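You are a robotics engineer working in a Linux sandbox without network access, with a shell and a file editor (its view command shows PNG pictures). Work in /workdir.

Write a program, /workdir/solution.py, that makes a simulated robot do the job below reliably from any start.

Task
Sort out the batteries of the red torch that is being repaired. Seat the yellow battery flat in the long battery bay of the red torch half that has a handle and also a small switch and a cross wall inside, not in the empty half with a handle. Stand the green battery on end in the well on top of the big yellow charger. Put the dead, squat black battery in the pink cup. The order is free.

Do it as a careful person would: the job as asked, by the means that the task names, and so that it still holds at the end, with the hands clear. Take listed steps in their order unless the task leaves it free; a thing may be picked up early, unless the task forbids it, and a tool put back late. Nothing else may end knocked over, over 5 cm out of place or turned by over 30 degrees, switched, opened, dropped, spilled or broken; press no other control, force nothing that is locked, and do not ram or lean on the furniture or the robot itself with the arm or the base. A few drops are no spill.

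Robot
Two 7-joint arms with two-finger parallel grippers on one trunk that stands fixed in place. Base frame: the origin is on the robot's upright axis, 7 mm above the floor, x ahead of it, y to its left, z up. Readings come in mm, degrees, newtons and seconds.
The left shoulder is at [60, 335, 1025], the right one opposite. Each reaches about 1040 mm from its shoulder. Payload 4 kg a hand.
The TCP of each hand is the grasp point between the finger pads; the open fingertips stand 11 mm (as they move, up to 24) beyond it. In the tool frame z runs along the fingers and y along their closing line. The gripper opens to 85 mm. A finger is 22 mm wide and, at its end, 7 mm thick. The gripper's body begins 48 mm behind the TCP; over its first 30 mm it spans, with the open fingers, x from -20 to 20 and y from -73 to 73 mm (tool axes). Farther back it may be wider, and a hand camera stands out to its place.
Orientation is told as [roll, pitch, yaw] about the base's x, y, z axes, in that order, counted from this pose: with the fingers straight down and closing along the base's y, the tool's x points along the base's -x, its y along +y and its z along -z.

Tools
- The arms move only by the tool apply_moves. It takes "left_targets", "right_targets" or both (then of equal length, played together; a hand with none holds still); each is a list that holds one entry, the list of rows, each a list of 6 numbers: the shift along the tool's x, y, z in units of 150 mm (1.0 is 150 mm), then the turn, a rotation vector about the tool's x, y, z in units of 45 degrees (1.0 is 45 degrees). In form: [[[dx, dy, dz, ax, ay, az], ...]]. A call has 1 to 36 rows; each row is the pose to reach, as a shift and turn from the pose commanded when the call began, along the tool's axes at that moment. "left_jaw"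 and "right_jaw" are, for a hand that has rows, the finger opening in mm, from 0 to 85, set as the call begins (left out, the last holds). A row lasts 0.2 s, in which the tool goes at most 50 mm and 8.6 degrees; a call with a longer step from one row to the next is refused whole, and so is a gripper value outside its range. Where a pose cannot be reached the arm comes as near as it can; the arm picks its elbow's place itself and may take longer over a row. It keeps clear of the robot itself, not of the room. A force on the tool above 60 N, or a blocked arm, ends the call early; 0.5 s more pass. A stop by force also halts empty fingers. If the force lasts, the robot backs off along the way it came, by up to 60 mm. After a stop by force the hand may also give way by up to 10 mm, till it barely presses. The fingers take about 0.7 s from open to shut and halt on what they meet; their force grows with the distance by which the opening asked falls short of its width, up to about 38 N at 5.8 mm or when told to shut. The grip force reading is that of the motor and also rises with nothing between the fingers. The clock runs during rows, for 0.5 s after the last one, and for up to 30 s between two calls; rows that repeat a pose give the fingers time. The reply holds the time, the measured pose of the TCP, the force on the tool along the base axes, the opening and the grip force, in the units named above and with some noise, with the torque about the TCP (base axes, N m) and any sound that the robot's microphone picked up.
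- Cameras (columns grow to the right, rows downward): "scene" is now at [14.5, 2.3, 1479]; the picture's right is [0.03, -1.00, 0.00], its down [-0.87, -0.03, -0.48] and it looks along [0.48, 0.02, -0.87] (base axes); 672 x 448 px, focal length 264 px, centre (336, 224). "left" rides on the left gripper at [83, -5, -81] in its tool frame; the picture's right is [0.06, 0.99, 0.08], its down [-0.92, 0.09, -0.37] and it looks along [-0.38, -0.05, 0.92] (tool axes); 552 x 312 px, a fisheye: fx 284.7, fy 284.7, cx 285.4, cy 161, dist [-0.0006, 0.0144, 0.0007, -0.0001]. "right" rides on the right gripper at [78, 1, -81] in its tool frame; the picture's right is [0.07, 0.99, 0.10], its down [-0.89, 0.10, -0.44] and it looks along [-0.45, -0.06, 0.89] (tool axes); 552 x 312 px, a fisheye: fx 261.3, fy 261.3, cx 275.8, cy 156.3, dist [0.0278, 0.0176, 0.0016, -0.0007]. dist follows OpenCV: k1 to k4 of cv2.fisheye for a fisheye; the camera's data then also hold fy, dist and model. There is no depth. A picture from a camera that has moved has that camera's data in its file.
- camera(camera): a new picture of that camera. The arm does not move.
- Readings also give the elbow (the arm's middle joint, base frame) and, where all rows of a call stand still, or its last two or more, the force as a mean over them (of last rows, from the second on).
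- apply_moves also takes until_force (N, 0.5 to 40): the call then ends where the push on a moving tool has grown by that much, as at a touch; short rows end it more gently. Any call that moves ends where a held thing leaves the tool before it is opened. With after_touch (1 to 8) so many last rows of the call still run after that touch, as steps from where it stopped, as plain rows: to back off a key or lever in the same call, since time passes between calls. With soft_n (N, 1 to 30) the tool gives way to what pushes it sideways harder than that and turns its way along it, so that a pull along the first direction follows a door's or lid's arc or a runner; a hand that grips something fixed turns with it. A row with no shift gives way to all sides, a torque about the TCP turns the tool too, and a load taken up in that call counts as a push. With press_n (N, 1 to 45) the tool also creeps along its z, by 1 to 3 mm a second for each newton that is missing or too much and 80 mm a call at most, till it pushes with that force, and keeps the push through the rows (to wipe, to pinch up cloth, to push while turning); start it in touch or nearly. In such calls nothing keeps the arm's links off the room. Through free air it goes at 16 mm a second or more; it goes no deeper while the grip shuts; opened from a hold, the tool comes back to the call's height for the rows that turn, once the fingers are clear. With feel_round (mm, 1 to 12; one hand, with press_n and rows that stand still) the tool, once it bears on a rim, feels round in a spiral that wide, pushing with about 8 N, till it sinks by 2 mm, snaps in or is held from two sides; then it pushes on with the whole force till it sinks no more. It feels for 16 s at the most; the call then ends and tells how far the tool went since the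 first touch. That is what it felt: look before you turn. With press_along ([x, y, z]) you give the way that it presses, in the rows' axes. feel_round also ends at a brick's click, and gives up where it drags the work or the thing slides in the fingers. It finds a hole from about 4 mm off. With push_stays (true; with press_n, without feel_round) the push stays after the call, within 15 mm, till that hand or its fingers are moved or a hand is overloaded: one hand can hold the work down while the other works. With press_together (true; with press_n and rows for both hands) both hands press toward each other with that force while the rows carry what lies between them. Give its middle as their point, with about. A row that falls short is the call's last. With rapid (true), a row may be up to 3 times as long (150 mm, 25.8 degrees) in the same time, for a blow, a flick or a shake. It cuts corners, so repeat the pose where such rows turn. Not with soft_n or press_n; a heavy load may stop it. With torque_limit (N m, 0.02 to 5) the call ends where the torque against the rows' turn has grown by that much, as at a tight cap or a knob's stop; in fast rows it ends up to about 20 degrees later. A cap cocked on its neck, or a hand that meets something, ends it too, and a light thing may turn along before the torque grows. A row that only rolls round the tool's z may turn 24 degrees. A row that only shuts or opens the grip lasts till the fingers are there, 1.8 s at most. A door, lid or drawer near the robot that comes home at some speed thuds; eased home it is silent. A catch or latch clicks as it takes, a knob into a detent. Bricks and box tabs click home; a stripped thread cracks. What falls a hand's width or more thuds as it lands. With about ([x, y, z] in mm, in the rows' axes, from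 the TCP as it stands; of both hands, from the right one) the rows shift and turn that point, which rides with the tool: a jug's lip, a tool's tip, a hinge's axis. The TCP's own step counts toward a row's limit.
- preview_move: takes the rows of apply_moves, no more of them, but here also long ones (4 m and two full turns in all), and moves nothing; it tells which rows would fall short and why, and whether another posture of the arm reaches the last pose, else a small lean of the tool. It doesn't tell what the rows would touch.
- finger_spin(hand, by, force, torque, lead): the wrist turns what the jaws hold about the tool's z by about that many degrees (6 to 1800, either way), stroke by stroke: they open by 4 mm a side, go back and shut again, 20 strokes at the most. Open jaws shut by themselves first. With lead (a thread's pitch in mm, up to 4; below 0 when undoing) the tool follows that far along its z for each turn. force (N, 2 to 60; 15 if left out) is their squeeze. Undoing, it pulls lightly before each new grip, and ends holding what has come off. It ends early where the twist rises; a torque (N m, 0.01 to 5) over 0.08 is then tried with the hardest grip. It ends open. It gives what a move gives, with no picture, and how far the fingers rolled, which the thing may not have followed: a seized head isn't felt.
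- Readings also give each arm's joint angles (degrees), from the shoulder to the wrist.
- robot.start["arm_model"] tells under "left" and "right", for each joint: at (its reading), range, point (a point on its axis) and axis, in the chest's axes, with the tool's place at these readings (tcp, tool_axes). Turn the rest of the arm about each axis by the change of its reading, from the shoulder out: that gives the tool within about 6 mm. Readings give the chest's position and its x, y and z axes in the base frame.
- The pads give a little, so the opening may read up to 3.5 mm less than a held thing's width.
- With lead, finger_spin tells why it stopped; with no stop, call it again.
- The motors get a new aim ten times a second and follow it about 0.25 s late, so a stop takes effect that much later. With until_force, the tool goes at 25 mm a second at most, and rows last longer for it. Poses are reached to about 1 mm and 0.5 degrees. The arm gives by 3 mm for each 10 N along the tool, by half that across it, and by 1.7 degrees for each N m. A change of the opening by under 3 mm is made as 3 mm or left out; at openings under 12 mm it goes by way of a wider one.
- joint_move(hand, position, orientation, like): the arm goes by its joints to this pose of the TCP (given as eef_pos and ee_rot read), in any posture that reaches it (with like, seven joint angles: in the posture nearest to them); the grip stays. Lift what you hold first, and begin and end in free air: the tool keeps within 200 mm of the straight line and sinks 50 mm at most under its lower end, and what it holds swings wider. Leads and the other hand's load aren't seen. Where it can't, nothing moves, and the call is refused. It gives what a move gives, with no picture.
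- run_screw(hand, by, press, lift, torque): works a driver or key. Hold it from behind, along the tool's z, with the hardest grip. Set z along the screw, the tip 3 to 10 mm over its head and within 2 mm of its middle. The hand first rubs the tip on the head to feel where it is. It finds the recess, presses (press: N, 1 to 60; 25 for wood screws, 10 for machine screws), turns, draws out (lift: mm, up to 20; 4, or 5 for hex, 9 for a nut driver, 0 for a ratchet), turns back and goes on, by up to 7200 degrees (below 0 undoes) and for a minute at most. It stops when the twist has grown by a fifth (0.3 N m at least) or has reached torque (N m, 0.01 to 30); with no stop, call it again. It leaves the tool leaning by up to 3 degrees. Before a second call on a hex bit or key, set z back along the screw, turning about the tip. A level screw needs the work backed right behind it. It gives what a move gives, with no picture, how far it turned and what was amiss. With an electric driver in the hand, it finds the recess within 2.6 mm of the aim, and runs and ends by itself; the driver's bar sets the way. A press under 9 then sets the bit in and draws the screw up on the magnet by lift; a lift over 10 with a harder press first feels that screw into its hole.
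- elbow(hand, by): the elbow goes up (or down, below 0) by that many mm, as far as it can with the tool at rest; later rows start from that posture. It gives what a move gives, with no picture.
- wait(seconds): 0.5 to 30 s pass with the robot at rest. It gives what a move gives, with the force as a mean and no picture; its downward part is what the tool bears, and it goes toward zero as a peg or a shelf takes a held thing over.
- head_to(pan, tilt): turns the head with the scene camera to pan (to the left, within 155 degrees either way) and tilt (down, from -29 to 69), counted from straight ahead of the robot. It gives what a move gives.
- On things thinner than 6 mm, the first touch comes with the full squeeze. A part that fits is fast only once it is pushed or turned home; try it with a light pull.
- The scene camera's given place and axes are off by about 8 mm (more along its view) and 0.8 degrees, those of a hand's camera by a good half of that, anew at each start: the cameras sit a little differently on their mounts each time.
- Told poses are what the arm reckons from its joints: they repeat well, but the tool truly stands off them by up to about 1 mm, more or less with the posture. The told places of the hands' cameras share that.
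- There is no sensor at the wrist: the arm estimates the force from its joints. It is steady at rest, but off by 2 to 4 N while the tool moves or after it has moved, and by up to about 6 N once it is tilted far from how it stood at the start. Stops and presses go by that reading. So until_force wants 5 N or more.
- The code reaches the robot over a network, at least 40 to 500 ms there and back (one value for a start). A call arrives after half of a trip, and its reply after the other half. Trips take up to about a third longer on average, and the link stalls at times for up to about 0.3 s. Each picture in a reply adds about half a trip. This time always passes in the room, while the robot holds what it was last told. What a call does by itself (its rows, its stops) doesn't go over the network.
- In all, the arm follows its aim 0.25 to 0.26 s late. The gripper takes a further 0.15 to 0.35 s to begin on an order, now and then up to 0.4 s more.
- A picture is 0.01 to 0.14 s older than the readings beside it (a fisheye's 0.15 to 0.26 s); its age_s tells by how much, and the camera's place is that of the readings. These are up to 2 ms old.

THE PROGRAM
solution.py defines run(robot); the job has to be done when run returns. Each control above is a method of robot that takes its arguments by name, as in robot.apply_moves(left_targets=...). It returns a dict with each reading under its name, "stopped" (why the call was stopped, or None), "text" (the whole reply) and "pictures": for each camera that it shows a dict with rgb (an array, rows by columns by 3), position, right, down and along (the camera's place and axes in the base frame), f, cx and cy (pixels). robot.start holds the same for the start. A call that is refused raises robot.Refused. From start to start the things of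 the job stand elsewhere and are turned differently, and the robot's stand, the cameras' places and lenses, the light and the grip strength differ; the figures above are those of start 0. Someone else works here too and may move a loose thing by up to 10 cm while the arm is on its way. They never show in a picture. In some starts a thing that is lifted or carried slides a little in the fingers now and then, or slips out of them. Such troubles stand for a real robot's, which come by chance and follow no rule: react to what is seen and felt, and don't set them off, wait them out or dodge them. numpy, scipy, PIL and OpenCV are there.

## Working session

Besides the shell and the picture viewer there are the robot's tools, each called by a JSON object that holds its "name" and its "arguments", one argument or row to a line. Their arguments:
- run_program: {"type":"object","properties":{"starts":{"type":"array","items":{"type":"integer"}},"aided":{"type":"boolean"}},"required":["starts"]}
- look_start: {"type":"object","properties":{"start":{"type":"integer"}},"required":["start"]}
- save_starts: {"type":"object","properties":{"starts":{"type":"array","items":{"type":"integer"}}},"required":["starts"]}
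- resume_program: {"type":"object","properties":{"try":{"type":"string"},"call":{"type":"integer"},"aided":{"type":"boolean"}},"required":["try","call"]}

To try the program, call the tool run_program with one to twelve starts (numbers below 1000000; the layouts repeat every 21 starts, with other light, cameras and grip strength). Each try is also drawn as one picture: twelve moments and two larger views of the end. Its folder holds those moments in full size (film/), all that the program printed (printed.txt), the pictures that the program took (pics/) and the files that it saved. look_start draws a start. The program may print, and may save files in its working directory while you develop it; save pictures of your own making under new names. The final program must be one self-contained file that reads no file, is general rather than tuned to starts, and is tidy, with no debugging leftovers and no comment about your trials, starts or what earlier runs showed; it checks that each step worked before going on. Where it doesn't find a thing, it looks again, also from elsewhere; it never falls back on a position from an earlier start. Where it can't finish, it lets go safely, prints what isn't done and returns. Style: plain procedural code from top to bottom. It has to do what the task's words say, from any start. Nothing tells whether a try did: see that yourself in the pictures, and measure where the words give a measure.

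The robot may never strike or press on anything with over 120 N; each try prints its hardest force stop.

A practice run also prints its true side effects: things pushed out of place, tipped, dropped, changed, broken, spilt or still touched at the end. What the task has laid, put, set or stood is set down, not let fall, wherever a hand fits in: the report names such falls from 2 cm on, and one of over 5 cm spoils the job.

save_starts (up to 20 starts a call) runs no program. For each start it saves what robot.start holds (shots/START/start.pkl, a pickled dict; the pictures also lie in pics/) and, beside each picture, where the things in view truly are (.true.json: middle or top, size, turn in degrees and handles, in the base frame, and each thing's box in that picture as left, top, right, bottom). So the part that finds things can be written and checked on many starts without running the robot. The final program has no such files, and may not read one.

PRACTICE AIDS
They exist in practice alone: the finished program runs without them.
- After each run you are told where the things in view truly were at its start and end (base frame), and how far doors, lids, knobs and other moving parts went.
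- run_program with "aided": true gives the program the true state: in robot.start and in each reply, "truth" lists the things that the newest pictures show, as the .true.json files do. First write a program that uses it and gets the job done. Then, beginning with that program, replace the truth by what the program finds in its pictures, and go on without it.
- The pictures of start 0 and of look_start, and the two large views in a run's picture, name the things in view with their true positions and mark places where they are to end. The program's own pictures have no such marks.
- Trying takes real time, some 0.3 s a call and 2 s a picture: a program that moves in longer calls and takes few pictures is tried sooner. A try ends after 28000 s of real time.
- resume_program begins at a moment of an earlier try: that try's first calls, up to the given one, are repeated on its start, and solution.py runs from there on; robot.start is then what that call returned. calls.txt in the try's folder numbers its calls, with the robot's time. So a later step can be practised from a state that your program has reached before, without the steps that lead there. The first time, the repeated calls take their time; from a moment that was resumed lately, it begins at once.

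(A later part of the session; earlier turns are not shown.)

{"name": "run_program", "arguments": {
  "starts": [1],
  "aided": true
}}

```text
start 1: the program crashed; ended at 95 s after 35 calls; force stops 0; side effects: none; picture: runs/006_start1/film.png
truly, at the start (base frame, mm): yellow battery middle [626.0, -111.0, 781.0], turned -5.0 degrees; torch battery bay top [559.0, 246.0, 771.0], turned -83.0 degrees; green battery middle [539.0, 411.0, 781.0], turned 2.0 degrees; charger well top [536.0, 717.0, 798.0], turned 42.0 degrees; tool stand middle [1171.0, 545.0, 792.0], turned 73.0 degrees; black battery middle [578.0, -176.0, 783.0], turned -94.0 degrees; heap s cup top [671.0, -360.0, 770.0], turned -82.0 degrees; torch case middle [583.0, 228.0, 779.0], turned -83.0 degrees; pink wire middle [530.0, 503.0, 767.0]; charger switch middle [541.0, 626.0, 846.0], slid to 0.0 (shut 0.0, open 12.0); black cable middle [442.0, 534.0, 746.0]; motor cable middle [551.0, 10.0, 768.0]; motor lead middle [549.0, 23.0, 768.0]; red wire middle [574.0, -63.0, 768.0]; motor lead middle [563.0, 7.0, 770.0]; motor shaft middle [638.0, -41.0, 803.0], turned to 0.0 degrees (shut 0.0, open 360.0)
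truly, at the end (base frame, mm): yellow battery middle [626.0, -111.0, 781.0], turned -5.0 degrees; torch battery bay top [559.0, 246.0, 771.0], turned -83.0 degrees; green battery middle [539.0, 411.0, 781.0], turned 2.0 degrees; tool stand middle [1171.0, 545.0, 792.0], turned 73.0 degrees; black battery middle [578.0, -176.0, 783.0], turned -94.0 degrees; heap s cup top [671.0, -360.0, 770.0], turned -82.0 degrees; charger switch middle [541.0, 626.0, 846.0], slid to 0.0 (shut 0.0, open 12.0); pink wire middle [530.0, 503.0, 767.0]; black cable middle [442.0, 534.0, 746.0]
truly, parts that move: charger switch slides from 0 (shut) to 12 (open) mm: 0 at the start, 0 to 0 on the way, 0 at the end; motor shaft turns from 0 (shut) to 360 (open) degrees: 0 at the start, 0 to 0 on the way, 0 at the end; plus contact spring slides from 0 (shut) to 3 (open) mm: -0 at the start, -0 to -0 on the way, -0 at the end; minus contact spring slides from 0 (shut) to 3 (open) mm: -0 at the start, -0 to -0 on the way, -0 at the end; meter power key slides from 0 (shut) to 2 (open) mm: -0 at the start, -0 to -0 on the way, -0 at the end; torch switch slides from 0 (shut) to 8 (open) mm: 0 at the start, 0 to 0 on the way, 0 at the end; carton flap turns from 0 (shut) to 150 (open) degrees: -0 at the start, -0 to -0 on the way, -0 at the end; tool drawer slides from 0 (shut) to 260 (open) mm: 0 at the start, 0 to 0 on the way, 0 at the end
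  mv c8 t25.7 travel<calibrate l [603.1 212.2 936.7] e[-6.  42.   5.3] 14.2 j[ 175  -65  102   83   91  117 -139] F[-0.8, -2.0, -0.5] w85.1 FALSE  
CAL 766.0 (767, 352) 767.06 [[-0.82, -3.5, -0.57, 0.45, -0.05, -0.59], [-0.02, 0.05, -7.95, 0.74, -0.79, 0.12]]
cpu 8
Traceback (most recent call last):
  File "solution.py", line 1221, in run
    try: _run(_Proxy(robot))
         ~~~~^^^^^^^^^^^^^^^
  File "solution.py", line 1145, in run
    job["scene"] = view_scene(job)
                   ~~~~~~~~~~^^^^^
  File "solution.py", line 652, in view_scene
    return take_picture(job, "scene")
  File "solution.py", line 1170, in g
    after(r, *a, **k)
    ~~~~~^^^^^^^^^^^^
  File "solution.py", line 1187, in _a_pic
    print("     truth", r["id"], "; ".join(f"{t['name'][:7]} {np.array(t.get('centre',t.get('top'))).astype(int)} {t['yaw']:.0f} {t.get('tilt','')}" for t in _LOG["last"]["truth"] if t["name"] in _LOG["focus"]))
                                 ~~~~~~~~~^^^^^^^^^^^^^^^^^^^^^^^^^^^^^^^^^^^^^^^^^^^^^^^^^^^^^^^^^^^^^^^^^^^^^^^^^^^^^^^^^^^^^^^^^^^^^^^^^^^^^^^^^^^^^^^^^^^^^^^^^^^^^^^^^^^^^^^^^^^^^^^^^^^^^^^^^^^^^^^^^^^^^^^^
  File "solution.py", line 1187, in <genexpr>
    print("     truth", r["id"], "; ".join(f"{t['name'][:7]} {np.array(t.get('centre',t.get('top'))).astype(int)} {t['yaw']:.0f} {t.get('tilt','')}" for t in _LOG["last"]["truth"] if t["name"] in _LOG["focus"]))
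                                                                                                                                                                                                    ~~~~^^^^^^^^^
KeyError: 'focus'
```

```bash
cd /workdir && cat mk.sh && wc -l src/* && cat src/a_vision.py
```

```text
cat src/a_vision.py src/b_motion.py src/c_job.py > solution.py
[ "$1" = dbg ] && cat src/z_debug.py >> solution.py
[ -n "$2" ] && cat $2 >> solution.py
python3 -c "exec(open('solution.py').read())"
  440 src/a_vision.py
  357 src/b_motion.py
  354 src/c_job.py
   74 src/z_debug.py
 1225 total
"""Sorts the torch batteries: green into the charger, black into the cup, yellow into the torch.

Lengths are in mm, angles in degrees, and poses are 4 x 4 matrices in the base frame.
"""
import itertools

import cv2
import numpy as np
from scipy.optimize import least_squares
from scipy.spatial.transform import Rotation

inv, norm = np.linalg.inv, np.linalg.norm


# ---------------------------------------------------------------- geometry

def shift(x=0.0, y=0.0, z=0.0):
    pose = np.eye(4)
    pose[:3, 3] = x, y, z
    return pose


def turn(axes, angles):
    pose = np.eye(4)
    pose[:3, :3] = Rotation.from_euler(axes, angles, degrees=True).as_matrix()
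    return pose


def carry(pose, points):
    return np.asarray(points, float) @ pose[:3, :3].T + pose[:3, 3]


def wrap(angle):
    return (angle + 180) % 360 - 180


def heading(vector):
    return np.degrees(np.arctan2(vector[1], vector[0]))


def rotvec(pose):
    return Rotation.from_matrix(pose[:3, :3]).as_rotvec(degrees=True)


def apart(a, b):
    """Distance and angle between two poses."""
    return norm(a[:3, 3] - b[:3, 3]), norm(rotvec(inv(a) @ b))


def corners(low, high):
    return np.array(list(itertools.product(*zip(low, high))), float)


# ---------------------------------------------------------------- shapes of the things
# An edge sample is a row: point, normal of its face, outward direction, and whether the
# colour changes there even when the edge is not part of the outline.

def line_edges(a, b, face, out, marked=False):
    a, b = np.array(a, float), np.array(b, float)
    length = norm(b - a)
    steps = np.linspace(2.5 / length, 1 - 2.5 / length, max(2, int(length / 3)))
    return [[*(a + s * (b - a)), *face, *out, marked] for s in steps]


def rim_edges(points, z, marked=False):
    """Edges along a level line that has the material on its left."""
    edges = []
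        way = np.subtract(b, a) / norm(np.subtract(b, a))
        edges += line_edges([*a, z], [*b, z], [0, 0, 1], [way[1], -way[0], 0], marked)
    return edges


def box_edges(low, high, capped=False):
    """Edges of a box; a capped one goes on in another colour beyond its +x face."""
    edges, bounds, unit = [], {-1: low, 1: high}, np.eye(3)
    for (i, j, k), s, t in itertools.product(itertools.permutations(range(3)), (-1, 1), (-1, 1)):
        if capped and (i, s) == (0, 1):
            continue
        base = unit[i] * bounds[s][i] + unit[j] * bounds[t][j]
        edges += line_edges(base + unit[k] * low[k], base + unit[k] * high[k],
                            s * unit[i], t * unit[j], capped and (j, t) == (0, 1))
    return edges


def circle(radius, z):
    angles = np.radians(np.arange(0, 360, 6))
    return np.column_stack([radius * np.cos(angles), radius * np.sin(angles), 0 * angles + z])


def prism(points, low, high):
    return np.array([[x, y, z] for x, y in points for z in (low, high)], float)


def battery_shape(colour, half, low, high, capped):
    """x runs toward the terminals, y along the width, z through the thickness.

    half is the half size overall; low and high bound the part that has the colour.
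    """
    rests = [shift(z=half[2]), shift(z=half[0]) @ turn("y", -90), shift(z=half[1]) @ turn("x", 90)]
    return {"colour": colour, "half": np.array(half), "rests": rests if capped else rests[:2],
            "solids": [corners(low, high)], "edges": np.array(box_edges(low, high, capped)),
            "bounds": (-np.array(half), np.array(half)), "level": 25, "span": half[0] + 10}


def torch_shape():
    """The origin lies under the middle of the bay; x runs toward the cross wall."""
    outer = [(75, 32.5), (52, 52), (34, 63.5), (18, 69), (-10, 71.5), (-42, 73.5), (-58, 69),
             (-68, 58), (-71, 44), (-69, 29)]
    inner = [(60, 29), (46, 43), (34, 53), (18, 58), (-10, 60), (-42, 61), (-52, 59),
             (-57, 53), (-58, 44), (-56, 29)]
    handle = [prism(outer[i:i + 2] + inner[i:i + 2], 20, 26) for i in range(len(outer) - 1)]
    shell = np.vstack([corners((-74, -28.5, 10), (101, 28.5, 26)), corners((-66, -18, 0), (101, 18, 0))])
    strut = prism([(24, 28), (29.5, 28), (34, 55), (29, 55)], 24, 26)
    edges = rim_edges([(110, 28.5), (76, 28.5)], 26) + rim_edges(outer, 26)
    edges += rim_edges([(-74, 28.5), (-74, -28.5), (76, -28.5)], 26)
    edges += rim_edges([(97, -28.5), (112, -28.5)], 26)
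    edges += rim_edges([(29, 54), (24, 28.5), (-52, 28.5)], 26)
    edges += rim_edges([(54, 28.5), (29.5, 28.5), (33, 48)], 26)
    return {"colour": "red", "rests": [np.eye(4)], "solids": [shell, strut] + handle,
            "edges": np.array(edges), "bounds": ((-74, -33, 0), (116, 74, 26)), "level": 22, "span": 120}


def charger_shape():
    """The origin lies under the middle of the well; x runs along the well's short side."""
    low, high = (-80, -90, 0), (70, 40, 75)
    well = [(-18, -25), (-18, 25), (18, 25), (18, -25), (-18, -25)]
    edges = [e for e in box_edges(low, high) if e[2] > 5] + rim_edges(well, 75, True)
    return {"colour": "yellow", "rests": [np.eye(4)], "solids": [corners(low, high)],
            "edges": np.array(edges), "bounds": (low, (70, 40, 84)), "level": 60, "span": 135}


def cup_shape():
    edges = [[*p, 0, 0, 1, p[0] / 45, p[1] / 45, -0.1, False] for p in circle(45, 90)]
    return {"colour": "pink", "rests": [np.eye(4)], "solids": [np.vstack([circle(45, 90), circle(35, 0)])],
            "edges": np.array(edges), "bounds": ((-45, -45, 0), (45, 45, 90)), "level": 60, "span": 65}


SHAPES = {
    "green battery": battery_shape("green", (47.5, 22, 15), (-47.5, -21.6, -14.3), (30.9, 21.6, 14.3), True),
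    "yellow battery": battery_shape("yellow", (47.5, 22, 15), (-47.5, -21.6, -14.3), (30.9, 21.6, 14.3), True),
    "black battery": battery_shape("black", (23, 23.5, 17), (-22.7, -22.8, -15.7), (22.7, 22.8, 15.7), False),
    "torch": torch_shape(), "charger": charger_shape(), "cup": cup_shape()}


def fingertip(opening):
    """How far the fingertips stand beyond the TCP at this opening."""
    return np.sqrt(57.5 ** 2 - (opening / 2 - 5.7) ** 2) - 33


# ---------------------------------------------------------------- pictures

def camera_frame(pic, fix=None):
    """Place and axes of the camera, with the error of its mounting taken out."""
    fix = pic["fix"] if fix is None else fix
    axes = np.column_stack([pic["right"], pic["down"], pic["along"]])
    return pic["position"] + axes @ fix[:3], axes @ cv2.Rodrigues(np.radians(fix[3:]))[0]


def lens(pic, angle):
    return np.polyval([*pic["dist"][::-1], 1], angle ** 2)


def project(pic, points):
    place, axes = camera_frame(pic)
    seen = (np.asarray(points, float) - place) @ axes
    if "dist" in pic:
        off = np.hypot(seen[..., 0], seen[..., 1]) + 1e-9
        angle = np.minimum(np.arctan2(off, seen[..., 2]), 1.6)
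        factor = angle * lens(pic, angle) / off
    else:
        factor = 1 / np.maximum(seen[..., 2], 1)
    focal = pic["f"], pic.get("fy", pic["f"])
    return seen[..., :2] * factor[..., None] * focal + (pic["cx"] - 0.5, pic["cy"] - 0.5)


def resample(image, pixels, outside=0.0):
    pixels = pixels.astype(np.float32)
    return cv2.remap(image, pixels[..., 0], pixels[..., 1], cv2.INTER_LINEAR, borderValue=outside)


def plan_grid(centre, z, reach, cell):
    """A level square of points; columns run along x and rows along y."""
    steps = np.arange(-int(reach / cell), int(reach / cell) + 1) * cell
    x, y = np.meshgrid(centre[0] + steps, centre[1] + steps)
    return np.stack([x, y, np.full(x.shape, z)], -1)


def onto_level(place, ways, z):
    return place + ways * ((z - place[2]) / np.minimum(ways[..., 2], -1e-3))[..., None]


def paint(image, pixels, value):
    hull = cv2.convexHull(np.round(np.clip(pixels, -4000, 4000) * 16).astype(np.int32))
    cv2.fillConvexPoly(image, hull, value, shift=4)


def ramp(value, zero, one):
    return np.clip((value - zero) / (one - zero), 0, 1)


def develop(raw, fix):
    """A picture that is white-balanced on the bench, with a mask of where its view is open."""
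    rgb = np.asarray(raw["rgb"], np.float32)
    soft = cv2.GaussianBlur(rgb, (0, 0), 2)[::3, ::3].reshape(-1, 3) + 1
    pale = soft[soft.min(1) >= np.percentile(soft.min(1), 85)]
    white = np.median(pale / pale.mean(1, keepdims=True), 0) * np.median(pale.mean(1))
    return dict(raw, fix=fix, position=np.array(raw["position"], float), rgb=(rgb / white).astype(np.float32),
                open=np.ones(rgb.shape[:2], np.float32))


def hide_fingers(pic, tool, opening):
    tip, pad = fingertip(opening), opening / 2
    parts = [((-13, pad - 1.5, tip - 40), (13, pad + 10, tip + 2)),
             ((-20, pad - 3, -45), (20, pad + 36, tip - 37)),
             ((-20, pad + 10, -70), (20, 76, -35))]
    for side, (low, high) in itertools.product((-1, 1), parts):
        paint(pic["open"], project(pic, carry(tool, corners(low, high) * (1, side, 1))), 0)


def likeness(pic, colour):
    """For each pixel, from 0 to 1, how much it has this colour."""
    if colour not in pic:
        rgb = cv2.GaussianBlur(pic["rgb"], (0, 0), 1.0 if colour in ("pink", "bench") else 0.5)
        hue, sat, value = cv2.split(cv2.cvtColor(rgb, cv2.COLOR_RGB2HSV))
        if colour == "yellow":
            like = ramp(abs(wrap(hue - 53)), 22, 15) * ramp(sat, 0.3, 0.5) * ramp(sat * value, 0.17, 0.3)
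        elif colour == "green":
            like = ramp(abs(wrap(hue - 138)), 48, 35) * ramp(sat, 0.14, 0.28) * ramp(sat * value, 0.03, 0.07)
        elif colour == "red":
            like = ramp(abs(wrap(hue + 4)), 28, 19) * ramp(sat, 0.28, 0.48) * ramp(sat * value, 0.1, 0.2)
        elif colour == "pink":
            like = (ramp(abs(wrap(hue + 5)), 45, 30) * ramp(sat, 0.05, 0.1) * ramp(sat, 0.5, 0.38)
                    * ramp(value, 0.1, 0.25))
        elif colour == "black":
            like = ramp(value, 0.55, 0.38) * ramp(sat * value, 0.1, 0.05)
        else:
            like = ramp(sat, 0.3, 0.2) * ramp(value, 0.35, 0.5)
        pic[colour] = like.astype(np.float32)
    return pic[colour]


def mean_at(pics, image_of, points):
    """Mean of a quantity over points of the room, as far as the pictures show them."""
    total, count = 0.0, 0.0
    for pic in pics:
        pixels = project(pic, points)[None]
        shown = resample(pic["open"], pixels)
        total += (resample(image_of(pic), pixels) * shown).sum()
        count += shown.sum()
    return total / count if count > 0.2 * len(points) else np.nan


def colour_at(pics, colour, points):
    return mean_at(pics, lambda pic: likeness(pic, colour), points)


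def brightness_at(pics, points):
    return mean_at(pics, lambda pic: pic["rgb"].max(2), points)


def patch(pose, low, high):
    return carry(pose, list(itertools.product(*[np.unique(np.linspace(a, b, 7)) for a, b in zip(low, high)])))


# ---------------------------------------------------------------- camera calibration

def bench_texture(pic, grid, blur):
    pixels = project(pic, grid)
    grey = resample(pic["rgb"].mean(2), pixels)
    bare = resample(likeness(pic, "bench") * pic["open"], pixels) > 0.4
    return cv2.GaussianBlur(grey, (0, 0), blur) - cv2.GaussianBlur(grey, (0, 0), 4), bare.astype(np.uint8)


def bench_matches(a, b, z, search):
    """Rays, in each camera's axes, to speckles of the bench that both pictures show."""
    frames = camera_frame(a), camera_frame(b)
    grid = plan_grid(np.mean([onto_level(p, axes[:, 2], z) for p, axes in frames], 0), z, 280, 1.2)
    (first, bare_a), (second, bare_b) = bench_texture(a, grid, 0.8), bench_texture(b, grid, 0.8)
    bare = cv2.erode(bare_a & bare_b, np.ones((25, 25), np.uint8))
    size, far, pairs = 11, 11 + search, []
    for r, c in itertools.product(range(far, len(grid) - far, 11), repeat=2):
        if not bare[r, c]:
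            continue
        score = cv2.matchTemplate(second[r - far:r + far + 1, c - far:c + far + 1],
                                  first[r - size:r + size + 1, c - size:c + size + 1], cv2.TM_CCOEFF_NORMED)
        _, best, _, (x, y) = cv2.minMaxLoc(score)
        if best > 0.6 and min(x, y) > 0 and max(x, y) < 2 * search:
            dx, dy = peak_offset(*score[y, x - 1:x + 2]), peak_offset(*score[y - 1:y + 2, x])
            pairs.append([grid[r, c], grid[r, c] + 1.2 * np.array([x + dx - search, y + dy - search, 0])])
    pairs = np.reshape(pairs, (-1, 2, 3))
    return [(pairs[:, i] - place) @ axes for i, (place, axes) in enumerate(frames)]


def peak_offset(before, peak, after):
    return np.clip(0.5 * (before - after) / np.minimum(before + after - 2 * peak, -1e-9), -1, 1)


def rough_bench_height(pairs):
    """The level at which pairs of pictures, taken side by side, agree best."""
    def agreement(z):
        total = 0.0
        for a, b in pairs:
            place, axes = camera_frame(a)
            grid = plan_grid(onto_level(place, axes[:, 2], z), z, 200, 2.5)
            (first, bare_a), (second, bare_b) = bench_texture(a, grid, 0.8), bench_texture(b, grid, 0.8)
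            bare = cv2.erode(bare_a & bare_b, np.ones((9, 9), np.uint8)) > 0
            total += np.sum(np.sign(first[bare] * second[bare])) / (bare.sum() + 1000)
        return total
    return max(np.arange(690.0, 831.0, 4.0), key=agreement)


def solve_mounts(views, z):
    """Sets each hand camera's mounting error so that its views of the bench agree.

    Returns the height of the bench and the least number of good matches of a camera.
    """
    fixes = [pics[0]["fix"] for pics in views]
    for search in (20, 6, 3):
        matches = [(k, a, b, *bench_matches(a, b, z, search))
                   for k, pics in enumerate(views) for a, b in itertools.combinations(pics, 2)]

        def gaps(x):
            found = []
            for k, a, b, rays_a, rays_b in matches:
                (pa, axes_a), (pb, axes_b) = (camera_frame(pic, x[6 * k:6 * k + 6]) for pic in (a, b))
                found.append(onto_level(pa, rays_a @ axes_a.T, x[-1]) - onto_level(pb, rays_b @ axes_b.T, x[-1]))
            return np.vstack(found)[:, :2]

        spread = np.tile([10, 10, 10, 1, 1, 1], len(views))
        x = least_squares(lambda x: np.r_[gaps(x).ravel(), x[:-1] / spread], np.r_[np.ravel(fixes), z],
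                          loss="soft_l1" if search > 10 else "cauchy", f_scale=0.6, max_nfev=60).x
        for k, fix in enumerate(fixes):
            fix[:] = x[6 * k:6 * k + 6]
        z = x[-1]
    owner = np.concatenate([np.full(len(m[3]), m[0]) for m in matches])
    return z, np.bincount(owner[norm(gaps(x), axis=1) < 1], minlength=len(views)).min()


# ---------------------------------------------------------------- finding things in pictures

def outline_matches(pic, name, bench, centre, reach, count=4):
    """Resting poses near the centre at which the thing's outline covers its colour, best first."""
    shape = SHAPES[name]
    z, cell = bench + shape["level"], 3.0 if shape["span"] > 100 else 2.0
    size, slack = int(1.25 * shape["span"] / cell) + 12, int(0.45 * shape["span"] / cell)
    border = size + slack
    grid = plan_grid(centre, z, reach + border * cell, cell)
    pixels = project(pic, grid)
    shown = resample(pic["open"], pixels)
    plan = resample(likeness(pic, shape["colour"]), pixels) * shown + 0.3 * (1 - shown)
    width = min(0.4 * shape["span"], 25 if name == "torch" else 60) / cell
    blobs = cv2.GaussianBlur(plan, (0, 0), width) - cv2.GaussianBlur(plan, (0, 0), 1.8 * width)
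    blobs = blobs[border:-border, border:-border].copy()
    place, middle = camera_frame(pic)[0], shape["solids"][0].mean(0)
    found = []
    for _ in range(count):
        _, strength, _, (c, r) = cv2.minMaxLoc(blobs)
        if strength < 0.05:
            break
        cv2.circle(blobs, (c, r), int(1.6 * slack), 0, -1)
        seed, window = grid[r + border, c + border], plan[r:r + 2 * border + 1, c:c + 2 * border + 1]
        for rest in shape["rests"]:
            tried = []
            for yaw in range(0, {"cup": 1, "torch": 360}.get(name, 180), 6):
                pose = turn("z", yaw) @ rest
                pose = shift(*(seed - carry(pose, middle))[:2], bench) @ pose
                inside = np.zeros((4 * size + 2, 4 * size + 2), np.float32)
                for solid in shape["solids"]:
                    flat = onto_level(place, carry(pose, solid) - place, z) - seed
                    paint(inside, 2 * (flat[:, :2] / cell + size) + 0.5, 1)
                inside = cv2.resize(inside, None, fx=0.5, fy=0.5, interpolation=cv2.INTER_AREA) ** 2
                around = cv2.dilate(inside, np.ones((3, 3), np.uint8), iterations=4) - inside
                score = cv2.matchTemplate(window, inside / inside.sum() - around / around.sum(), cv2.TM_CCORR)
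                _, best, _, (x, y) = cv2.minMaxLoc(score)
                tried.append((best, shift((x - slack) * cell, (y - slack) * cell) @ pose))
            found.append(max(tried, key=lambda entry: entry[0]))
    return sorted(found, key=lambda entry: -entry[0])


def edge_points(pic, name, pose, scale, search, above):
    """Looks across each visible edge of the thing for the place where its colour ends."""
    shape = SHAPES[name]
    edges = shape["edges"]
    points, face, out = carry(pose, edges[:, :3] * scale), edges[:, 3:6] @ pose[:3, :3].T, edges[:, 6:9] @ pose[:3, :3].T
    view = camera_frame(pic)[0] - points
    view /= norm(view, axis=1, keepdims=True)
    pixels = project(pic, points)
    keep = ((view * face).sum(1) > 0.25) & (((view * out).sum(1) < 0.01) | (edges[:, 9] > 0)) & (points[:, 2] > above)
    keep &= resample(cv2.erode(pic["open"], np.ones((5, 5), np.uint8), borderValue=0), pixels[None])[0] > 0.99
    if not keep.any():
        return np.zeros((0, 3)), np.zeros((0, 2)), np.zeros((0, 2)), np.zeros(0, bool)
    points, face, out, pixels = points[keep], face[keep], out[keep], pixels[keep]
    along = project(pic, points + np.cross(face, out)) - pixels
    along /= norm(along, axis=1, keepdims=True)
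    across = along[:, ::-1] * (1, -1)
    across *= np.sign((across * (project(pic, points + out) - pixels)).sum(1))[:, None]
    steps = np.arange(-search - 3, search + 3.1, 0.5)
    lines = [pixels[:, None] + steps[:, None] * across[:, None] + side * along[:, None] for side in (-1, 0, 1)]
    rgb = np.mean([resample(pic["rgb"], line) for line in lines], 0)
    like = np.mean([resample(likeness(pic, shape["colour"]), line) for line in lines], 0)
    tone = like * rgb.max(2) if name == "charger" else like
    change = norm(rgb[:, 7:-3] + rgb[:, 6:-4] - rgb[:, 4:-6] - rgb[:, 3:-7], axis=2) / 2
    merit = np.sqrt(change) * like[:, :-10] * (0.15 + np.clip(tone[:, :-10] - tone[:, 10:], -0.15, 1))
    merit = merit[:, 1:-1] * ((change[:, 1:-1] >= change[:, :-2]) & (change[:, 1:-1] > change[:, 2:]))
    rows, best = np.arange(len(pixels)), merit.argmax(1)
    offset = steps[best + 6] + 0.5 * peak_offset(*(change[rows, best + k] for k in range(3)))
    return edges[keep, :3], pixels + offset[:, None] * across, across, merit[rows, best] > 0.05


def fit_edges(pics, name, start, freedom, axes=np.eye(3), scale=1.0, search=8, above=-np.inf):
    """Moves a pose till the thing's edges lie on those in the pictures.

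    freedom tells how far it may shift along and turn about the axes, and grow in percent.
    Returns the pose, the scale and the share of the edges that were found in place.
    """
    freedom = np.maximum(freedom, 1e-4)

    def varied(x):
        pose = shift(*(axes @ x[:3])) @ start
        pose[:3, :3] = cv2.Rodrigues(np.radians(axes @ x[3:6]))[0] @ start[:3, :3]
        return pose, scale * (1 + x[6] / 100)

    def misses(x, looks):
        pose, size = varied(x)
        return np.concatenate([((project(pic, carry(pose, points * size)) - pixels) * across).sum(1)
                               for pic, (points, pixels, across, _) in zip(pics, looks)])

    x = np.zeros(7)
    for reach in (search, max(4, search // 2), 3, 2):
        looks = [edge_points(pic, name, *varied(x), reach, above) for pic in pics]
        good = np.concatenate([look[3] for look in looks])
        if good.sum() < 8:
            return start, scale, 0.0
        for tolerance in np.geomspace(reach / 2, max(0.5, reach / 6), 4):
            miss = misses(x, looks)
            slope = np.column_stack([(misses(x + 0.01 * unit, looks) - miss) / 0.01 for unit in np.eye(7)])
            weighted = slope.T * (good / (1 + (miss / tolerance) ** 2) ** 2)
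            x -= np.linalg.solve(weighted @ slope + np.diag(freedom ** -2.0), weighted @ miss + x / freedom ** 2)
    return *varied(x), np.mean(good & (abs(misses(x, looks)) < 1.2))
```

```bash
cd /workdir && cat src/b_motion.py
```

```text
# ---------------------------------------------------------------- moving the arms

HANDS = ("left", "right")
SHOULDERS = {"left": np.array([60.0, 335.0, 1025.0]), "right": np.array([60.0, -335.0, 1025.0])}
UPRIGHT = turn("x", 180)  # fingers down, camera toward +x
TRAVEL_HEIGHT = 135  # over the bench; the tallest things on it are lower


def tool_pose(job, hand):
    reply = job["reply"]
    return shift(*reply[hand + "_eef_pos"]) @ turn("xyz", reply[hand + "_ee_rot"]) @ turn("y", 180)


def opening_of(job, hand):
    return job["reply"][hand + "_grip_width"]


def hand_points(opening):
    """Points on the outside of fingers, linkage, body, camera and wrist, in the tool frame."""
    tip, pad = fingertip(opening), opening / 2
    rings = [(11, pad + 7, tip), (11, pad + 14, tip - 18), (14, pad + 22, tip - 36), (18, pad + 32, tip - 52),
             (20, 72, -80), (37, 37, -110), (45, 35, -150), (45, 35, -210), (48, 48, -310)]
    points = [(i * x, j * y, z) for x, y, z in rings for i in (-1, 1) for j in (-1, 1)]
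    return np.array(points + [(x, y, z) for x, z in ((-52, -85), (93, -84), (100, -107)) for y in (-16, 16)])


def moving_points(job, hand):
    """The hand's points together with those of the battery in it."""
    points = hand_points(opening_of(job, hand))
    if hand in job["held"]:
        name, hold = job["held"][hand]
        points = np.vstack([points, carry(hold, corners(*SHAPES[name]["bounds"]))])
    return points


def posture(hand, pose):
    """Stretch of the arm, and bend and roll of its wrist, with the elbow up."""
    wrist = pose[:3, 3] - 310 * pose[:3, 2] - SHOULDERS[hand]
    stretch = norm(wrist)
    way = wrist / stretch
    up = (0, 0, 1) - way[2] * way
    cos = min(1, max(-1, (stretch ** 2 + 314 ** 2 - 421 ** 2) / (2 * 314 * stretch)))
    forearm = (cos * way - np.sqrt(1 - cos ** 2) * up / norm(up)) @ pose[:3, :3]
    return stretch, np.degrees(np.arctan2(norm(forearm[:2]), forearm[2])), heading(forearm)


def wrist_roll(job, hand):
    read = job["reply"][hand + "_joint angles"][6] * (-1 if hand == "left" else 1)
    return read + wrap(posture(hand, job["aim"][hand])[2] - read)


def between(a, b, shares, swing=None):
    """Poses on the way from a to b; swing is the turn about the vertical, the short one if left out."""
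    if swing is None:
        swing = wrap(heading(b[:, 1]) - heading(a[:, 1]))
    rest = np.radians(rotvec(inv(a) @ turn("z", -swing) @ b))
    poses = []
    for s in shares:
        pose = turn("z", s * swing) @ a
        pose[:3, :3] = pose[:3, :3] @ cv2.Rodrigues(s * rest)[0]
        pose[:3, 3] = (1 - s) * a[:3, 3] + s * b[:3, 3]
        poses.append(pose)
    return poses


def swing_to(hand, a, b, roll):
    """The way round from a to b that keeps the wrist within its range, and the roll at b."""
    short = wrap(heading(b[:, 1]) - heading(a[:, 1]))
    ways = []
    for swing in (short, short - np.copysign(360, short)):
        rolls = [posture(hand, pose)[2] for pose in between(a, b, np.linspace(0, 1, 19), swing)]
        ways.append((swing, roll + wrap(np.diff(rolls)).sum()))
    return min(ways, key=lambda way: abs(way[1]) + 0.1 * abs(way[0]))


def glide(a, b, step=45, swing=None):
    """Rows from a to b that start and stop gently."""
    samples = between(a, b, np.linspace(0, 1, 9), swing)
    angle = 8 * max(apart(p, q)[1] for p, q in zip(samples, samples[1:]))
    count = int(1.5 * max(apart(a, b)[0] / step, angle / 8)) + 1
    s = np.arange(1, count + 1) / count
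    return between(a, b, s * s * (3 - 2 * s), swing)


def rows_from(start, poses):
    steps = [inv(start) @ pose for pose in poses]
    return [[np.r_[step[:3, 3] / 150, rotvec(step) / 45].tolist() for step in steps]]


def follow(job, hand, poses, jaw=None, **options):
    """Sends the hand through the poses. True if it came to the last one without being stopped."""
    if jaw is not None:
        options[hand + "_jaw"] = float(jaw)
    while poses:
        start = job["aim"][hand]
        count = next((i for i, pose in enumerate(poses[:36]) if apart(start, pose)[1] > 170), 36)
        part, poses = poses[:count], poses[count:]
        job["reply"] = job["robot"].apply_moves(**{hand + "_targets": rows_from(start, part)}, **options)
        reached = tool_pose(job, hand)
        distance, angle = apart(part[-1], reached)
        if job["reply"]["stopped"] or distance > 8 or angle > 3:
            job["aim"][hand] = reached
            return False
        job["aim"][hand] = between(part[-1], reached, [0.4 if distance < 1.5 else 0.8])[0]
    return True


def go(job, hand, goal, step=30, **options):
    return follow(job, hand, glide(job["aim"][hand], goal, step) + [goal], **options)


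def lower(job, hand, goal, force):
    """Goes slowly to the goal. False if the hand or its load meets something on the way."""
    start = job["aim"][hand]
    distance, angle = apart(start, goal)
    shares = np.linspace(0, 1, int(max(distance / 3, angle / 1.5)) + 2)[1:]
    return follow(job, hand, between(start, goal, shares), until_force=force)


def set_jaw(job, hand, opening):
    return follow(job, hand, [job["aim"][hand]] * 5, jaw=opening)


def raised(pose, points, z):
    """The pose, lifted till none of the points that ride on it is under z."""
    return shift(z=max(0, z - carry(pose, points)[:, 2].min())) @ pose


def route(hand, start, goal, roll, points, z):
    """Rows that rise, cross above z and sink to the goal, and the wrist's roll at the end."""
    top_a, top_b = raised(start, points, z), raised(goal, points, z)
    roll += wrap(posture(hand, top_a)[2] - posture(hand, start)[2])
    swing, roll = swing_to(hand, top_a, top_b, roll)
    roll += wrap(posture(hand, goal)[2] - posture(hand, top_b)[2])
    across = [raised(pose, points, z) for pose in glide(top_a, top_b, 40, swing)]
    return glide(start, top_a, 35) + across + glide(top_b, goal, 35) + [goal], roll


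def travel(job, hand, goal, height=TRAVEL_HEIGHT, jaw=None):
    """Moves a hand across the bench, after taking the other one out of its way."""
    for other in set(job["at work"]) - {hand}:
        park(job, other)
    job["at work"].add(hand)
    poses, _ = route(hand, job["aim"][hand], goal, wrist_roll(job, hand), moving_points(job, hand),
                     job["bench"] + height)
    return follow(job, hand, poses, jaw=jaw)


def park(job, hand):
    """Takes a hand up and aside, out of the view of the head camera."""
    goal = shift(380, np.copysign(500, SHOULDERS[hand][1]), 1190) @ UPRIGHT
    poses, _ = route(hand, job["aim"][hand], goal, wrist_roll(job, hand), moving_points(job, hand),
                     job["bench"] + TRAVEL_HEIGHT)
    follow(job, hand, poses)
    job["at work"].discard(hand)


def in_reach(job, hand, stops, points, height):
    """Asks the robot whether the hand can travel to these poses, one after the other."""
    poses, roll = [job["aim"][hand]], wrist_roll(job, hand)
    for stop in stops:
        leg, roll = route(hand, poses[-1], stop, roll, points, job["bench"] + height)
        poses += [leg[i] for i in np.unique(np.linspace(0, len(leg) - 1, 36 // len(stops)).astype(int))]
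    try:
        reply = job["robot"].preview_move(**{hand + "_targets": rows_from(poses[0], poses[1:])})
    except job["robot"].Refused:
        return False
    return "fall short" not in reply["text"]


# ---------------------------------------------------------------- looking round

def take_picture(job, camera):
    pic = develop(job["robot"].camera(camera=camera)["pictures"][camera], job["fix"][camera])
    if camera in HANDS:
        hide_fingers(pic, tool_pose(job, camera), opening_of(job, camera))
    return pic


def hide_load(job, hand, pic):
    if hand in job["held"]:
        name, hold = job["held"][hand]
        half = SHAPES[name]["half"] + 2.5
        paint(pic["open"], project(pic, patch(tool_pose(job, hand) @ hold, -half, half)), 0)


def view_pose(hand, spot, height, aside=0.0, yaw=0.0, tilt=-19.0):
    """A tool pose from which the hand's camera, this high over the spot, has the spot in view."""
    facing = shift(*spot) @ turn("z", heading(spot - SHOULDERS[hand]) + yaw)
    camera = facing @ shift(height * np.tan(np.radians(tilt + 19)), aside, height)
    return camera @ turn("y", tilt) @ UPRIGHT @ shift(-80, 0, 81)


def view_spot(job, hand, spot, height):
    """Two pictures from above, from the left and the right of a spot; wider apart to see past a load."""
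    spot = np.array([spot[0], spot[1], job["bench"]])
    aside, height = (130, height + 70) if hand in job["held"] else (45, height)
    pics = []
    for side in (1, -1):
        travel(job, hand, view_pose(hand, spot, height, side * aside), jaw=None if hand in job["held"] else 85)
        pics.append(take_picture(job, hand))
        hide_load(job, hand, pics[-1])
    return pics


def view_scene(job, pan=0.0):
    for hand in set(job["at work"]) - set(job["held"]):
        park(job, hand)
    job["reply"] = job["robot"].head_to(pan=pan, tilt=50.0)
    return take_picture(job, "scene")


def calibrate(job):
    """Views the bench from several sides with each hand, to learn its height and the cameras' mounts."""
    sides = [(0, 0, -19), (90, 0, -19), (0, 80, -50), (0, 80, 12), (0, 0, 8), (0, -80, 12), (0, -80, -50)]
    views = [[], []]
    for ahead in (620, 690):
        for hand, pics in zip(HANDS, views):
            spot = np.array([ahead, SHOULDERS[hand][1] + 40, job["bench"]])
            for aside, yaw, tilt in sides:
                travel(job, hand, view_pose(hand, spot, 290, aside, yaw, tilt), TRAVEL_HEIGHT + 30)
                pics.append(take_picture(job, hand))
        job["bench"], matches = solve_mounts(views, rough_bench_height([pics[:2] for pics in views]))
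        if matches > 150:
            return views[0] + views[1]
    return None


def map_bench(job, scene, pics):
    """Finds the bench's outline and, over each spot of it, the level above which it was seen to be free."""
    grid = plan_grid((700, 0), job["bench"], 1200, 8)
    bare = (resample(likeness(scene, "bench"), project(scene, grid)) > 0.5).astype(np.uint8)
    labels = cv2.connectedComponents(cv2.morphologyEx(bare, cv2.MORPH_OPEN, np.ones((3, 3), np.uint8)))[1]
    votes = np.bincount(labels[(abs(grid[..., 0] - 700) < 150) & (abs(grid[..., 1]) < 500)], minlength=2)
    top = np.isin(labels, 1 + np.flatnonzero(votes[1:] >= 0.1 * votes[1:].max()))
    job["outline"] = cv2.convexHull(grid[top][:, :2].astype(np.float32))
    inside = np.zeros(bare.shape, np.uint8)
    paint(inside, np.argwhere(top)[:, ::-1], 1)
    inside = cv2.erode(inside, np.ones((5, 5), np.uint8))
    clear = [cv2.erode(likeness(pic, "bench") * pic["open"], np.ones((2, 2), np.uint8)) for pic in pics]
    heights = np.zeros(bare.shape, np.float32)
    for level in range(10, 120, 10):
        free = sum(resample(image, project(pic, grid + (0, 0, level))) for pic, image in zip(pics, clear))
        heights[(free < 1.2) & (inside > 0) & (heights == level - 10)] = level
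    job["heights"], job["heights origin"] = heights, grid[0, 0, :2]


def on_bench(job, point):
    """How far a point lies inside the bench's outline."""
    return cv2.pointPolygonTest(job["outline"], (float(point[0]), float(point[1])), True)


def crowding(job, points, but):
    """A cost for points that reach into known things, or into room that was not seen to be free."""
    heights = resample(job["heights"], ((points[:, :2] - job["heights origin"]) / 8)[None])[0]
    cost = np.clip(heights + job["bench"] - points[:, 2], 0, 20).sum() / 20
    cost += 5 * np.clip(job["bench"] + 3 - points[:, 2], 0, 10).sum()
    for name, thing in job["things"].items():
        if name != but:
            low, high = SHAPES[name]["bounds"]
            local = carry(thing["inverse"], points)
            cost += np.clip(np.minimum(local - low, high - local).min(1) + 3, 0, 10).sum()
    return cost


def face_right_way(pics, name, pose):
    """Of the poses that give the same outline, the one that puts cap, terminals or well where they are seen."""
    if name == "charger":
        options = [pose @ shift(-5, -25) @ turn("z", yaw) @ shift(5, 25) for yaw in (0, 180)]
        merits = [-brightness_at(pics, patch(p, (-14, -21, 75), (14, 21, 75))) for p in options]
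    elif name == "black battery" and abs(pose[2, 2]) > 0.7:
        options = [pose @ turn("z", yaw) for yaw in (0, 90, 180, 270)]
        merits = [colour_at(pics, "red", patch(p, (12, 12, 17), (17, 18, 17))) for p in options]
    elif name in ("green battery", "yellow battery") and abs(pose[2, 0]) < 0.7:
        axis = "z" if abs(pose[2, 2]) > abs(pose[2, 1]) else "y"
        options = [pose, pose @ shift(-16.6) @ turn(axis, 180)]
        caps = [patch(p, (34, -15, -12), (41, 15, 12)) for p in options]
        caps = [cap[cap[:, 2] >= np.percentile(cap[:, 2], 85) - 0.01] for cap in caps]
        merits = [colour_at(pics, "black", cap) - brightness_at(pics, cap) for cap in caps]
    else:
        return pose
    return options[np.argmax(np.nan_to_num(merits, nan=-0.5))]


def is_right_thing(pics, name, pose):
    """Tells the torch half with the switch from the empty one."""
    return name != "torch" or colour_at(pics, "red", patch(pose, (87, -1, 12), (95, 7, 12))) < 0.6


def recognise(job, pics, name, spot, guess=None):
    """The best fit of the thing near a spot: how good it is, its pose and its scale."""
    levels = [job["bench"]]
    if "battery" in name and "charger" in job["things"]:
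        if norm(job["things"]["charger"]["pose"][:2, 3] - spot[:2]) < 130:
            levels.append(job["bench"] + 75)
    starts = [match for pic in pics for level in levels for match in outline_matches(pic, name, level, spot, 130, 3)]
    starts = sorted(starts, key=lambda entry: -entry[0])
    starts = [entry for entry in starts if entry[0] > 0.35 and on_bench(job, entry[1][:, 3]) > -15][:6]
    if guess is not None:
        starts.append((0.6, guess))
    best = 0.0, None, 1.0
    for cover, start in starts:
        pose, _, _ = fit_edges(pics, name, start, [10, 10, 0, 0, 0, 10, 0])
        pose = face_right_way(pics, name, pose)
        pose, scale, share = fit_edges(pics, name, pose, [5, 5, 0, 0, 0, 5, 1.5], search=4)
        if share < 0.75 and "battery" in name and cover > 0.5:
            leaning, _, found = fit_edges(pics, name, pose, [10, 10, 20, 25, 25, 10, 0], search=12)
            if found - 0.15 > share and carry(leaning, SHAPES[name]["solids"][0])[:, 2].min() > job["bench"] - 4:
                pose, scale, share = face_right_way(pics, name, leaning), 1.0, found - 0.15
        merit = 0.7 * share + 0.3 * cover - 4 * max(0, abs(scale - 1) - 0.04)
        if merit > best[0] and is_right_thing(pics, name, pose):
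            best = merit, pose, scale
    return best


def remember(job, name, pose, scale):
    job["things"][name] = {"pose": pose, "inverse": inv(pose), "scale": scale}


def spots_to_search(job, name):
    """Where the thing was last, then where the head camera sees its like, then the bench bit by bit."""
    if name in job["things"]:
        yield job["things"].pop(name)["pose"][:3, 3]
    for pan in (None, 0.0, 25.0, -25.0):
        scene = job["scene"] if pan is None else view_scene(job, pan)
        matches = outline_matches(scene, name, job["bench"], (600, 0), 850, 40 if name == "black battery" else 6)
        spots = [pose[:3, 3] for cover, pose in matches if cover > 0.35 and on_bench(job, pose[:, 3]) > -15
                 and min(norm(pose[:3, 3] - shoulder) for shoulder in SHOULDERS.values()) < 950]
        yield from spots[:1 if pan is None else 6]
    for x, y in itertools.product((580, 760), range(-700, 701, 200)):
        yield np.array([x, y, job["bench"]])


def locate(job, name):
    """Finds a thing and measures its pose from close by. False if it is nowhere to be seen."""
    guess = job["things"].get(name, {}).get("pose")
    height = 310 if name in ("charger", "cup") else 265
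    searched = []
    for spot in spots_to_search(job, name):
        if any(norm(spot[:2] - old[:2]) < 50 for old in searched):
            continue
        for _ in range(2):
            searched.append(spot)
            hand = next(iter(job["held"]), "left" if spot[1] > 0 else "right")
            pics = view_spot(job, hand, spot, height)
            merit, pose, scale = recognise(job, pics, name, spot, guess)
            off = np.inf if pose is None else norm(pose[:2, 3] - spot[:2])
            if merit > 0.6 and off < 70:
                remember(job, name, pose, scale)
                job["views"][name] = pics
                return True
            if merit < 0.3:
                break
            spot = pose[:3, 3]
    return False
```

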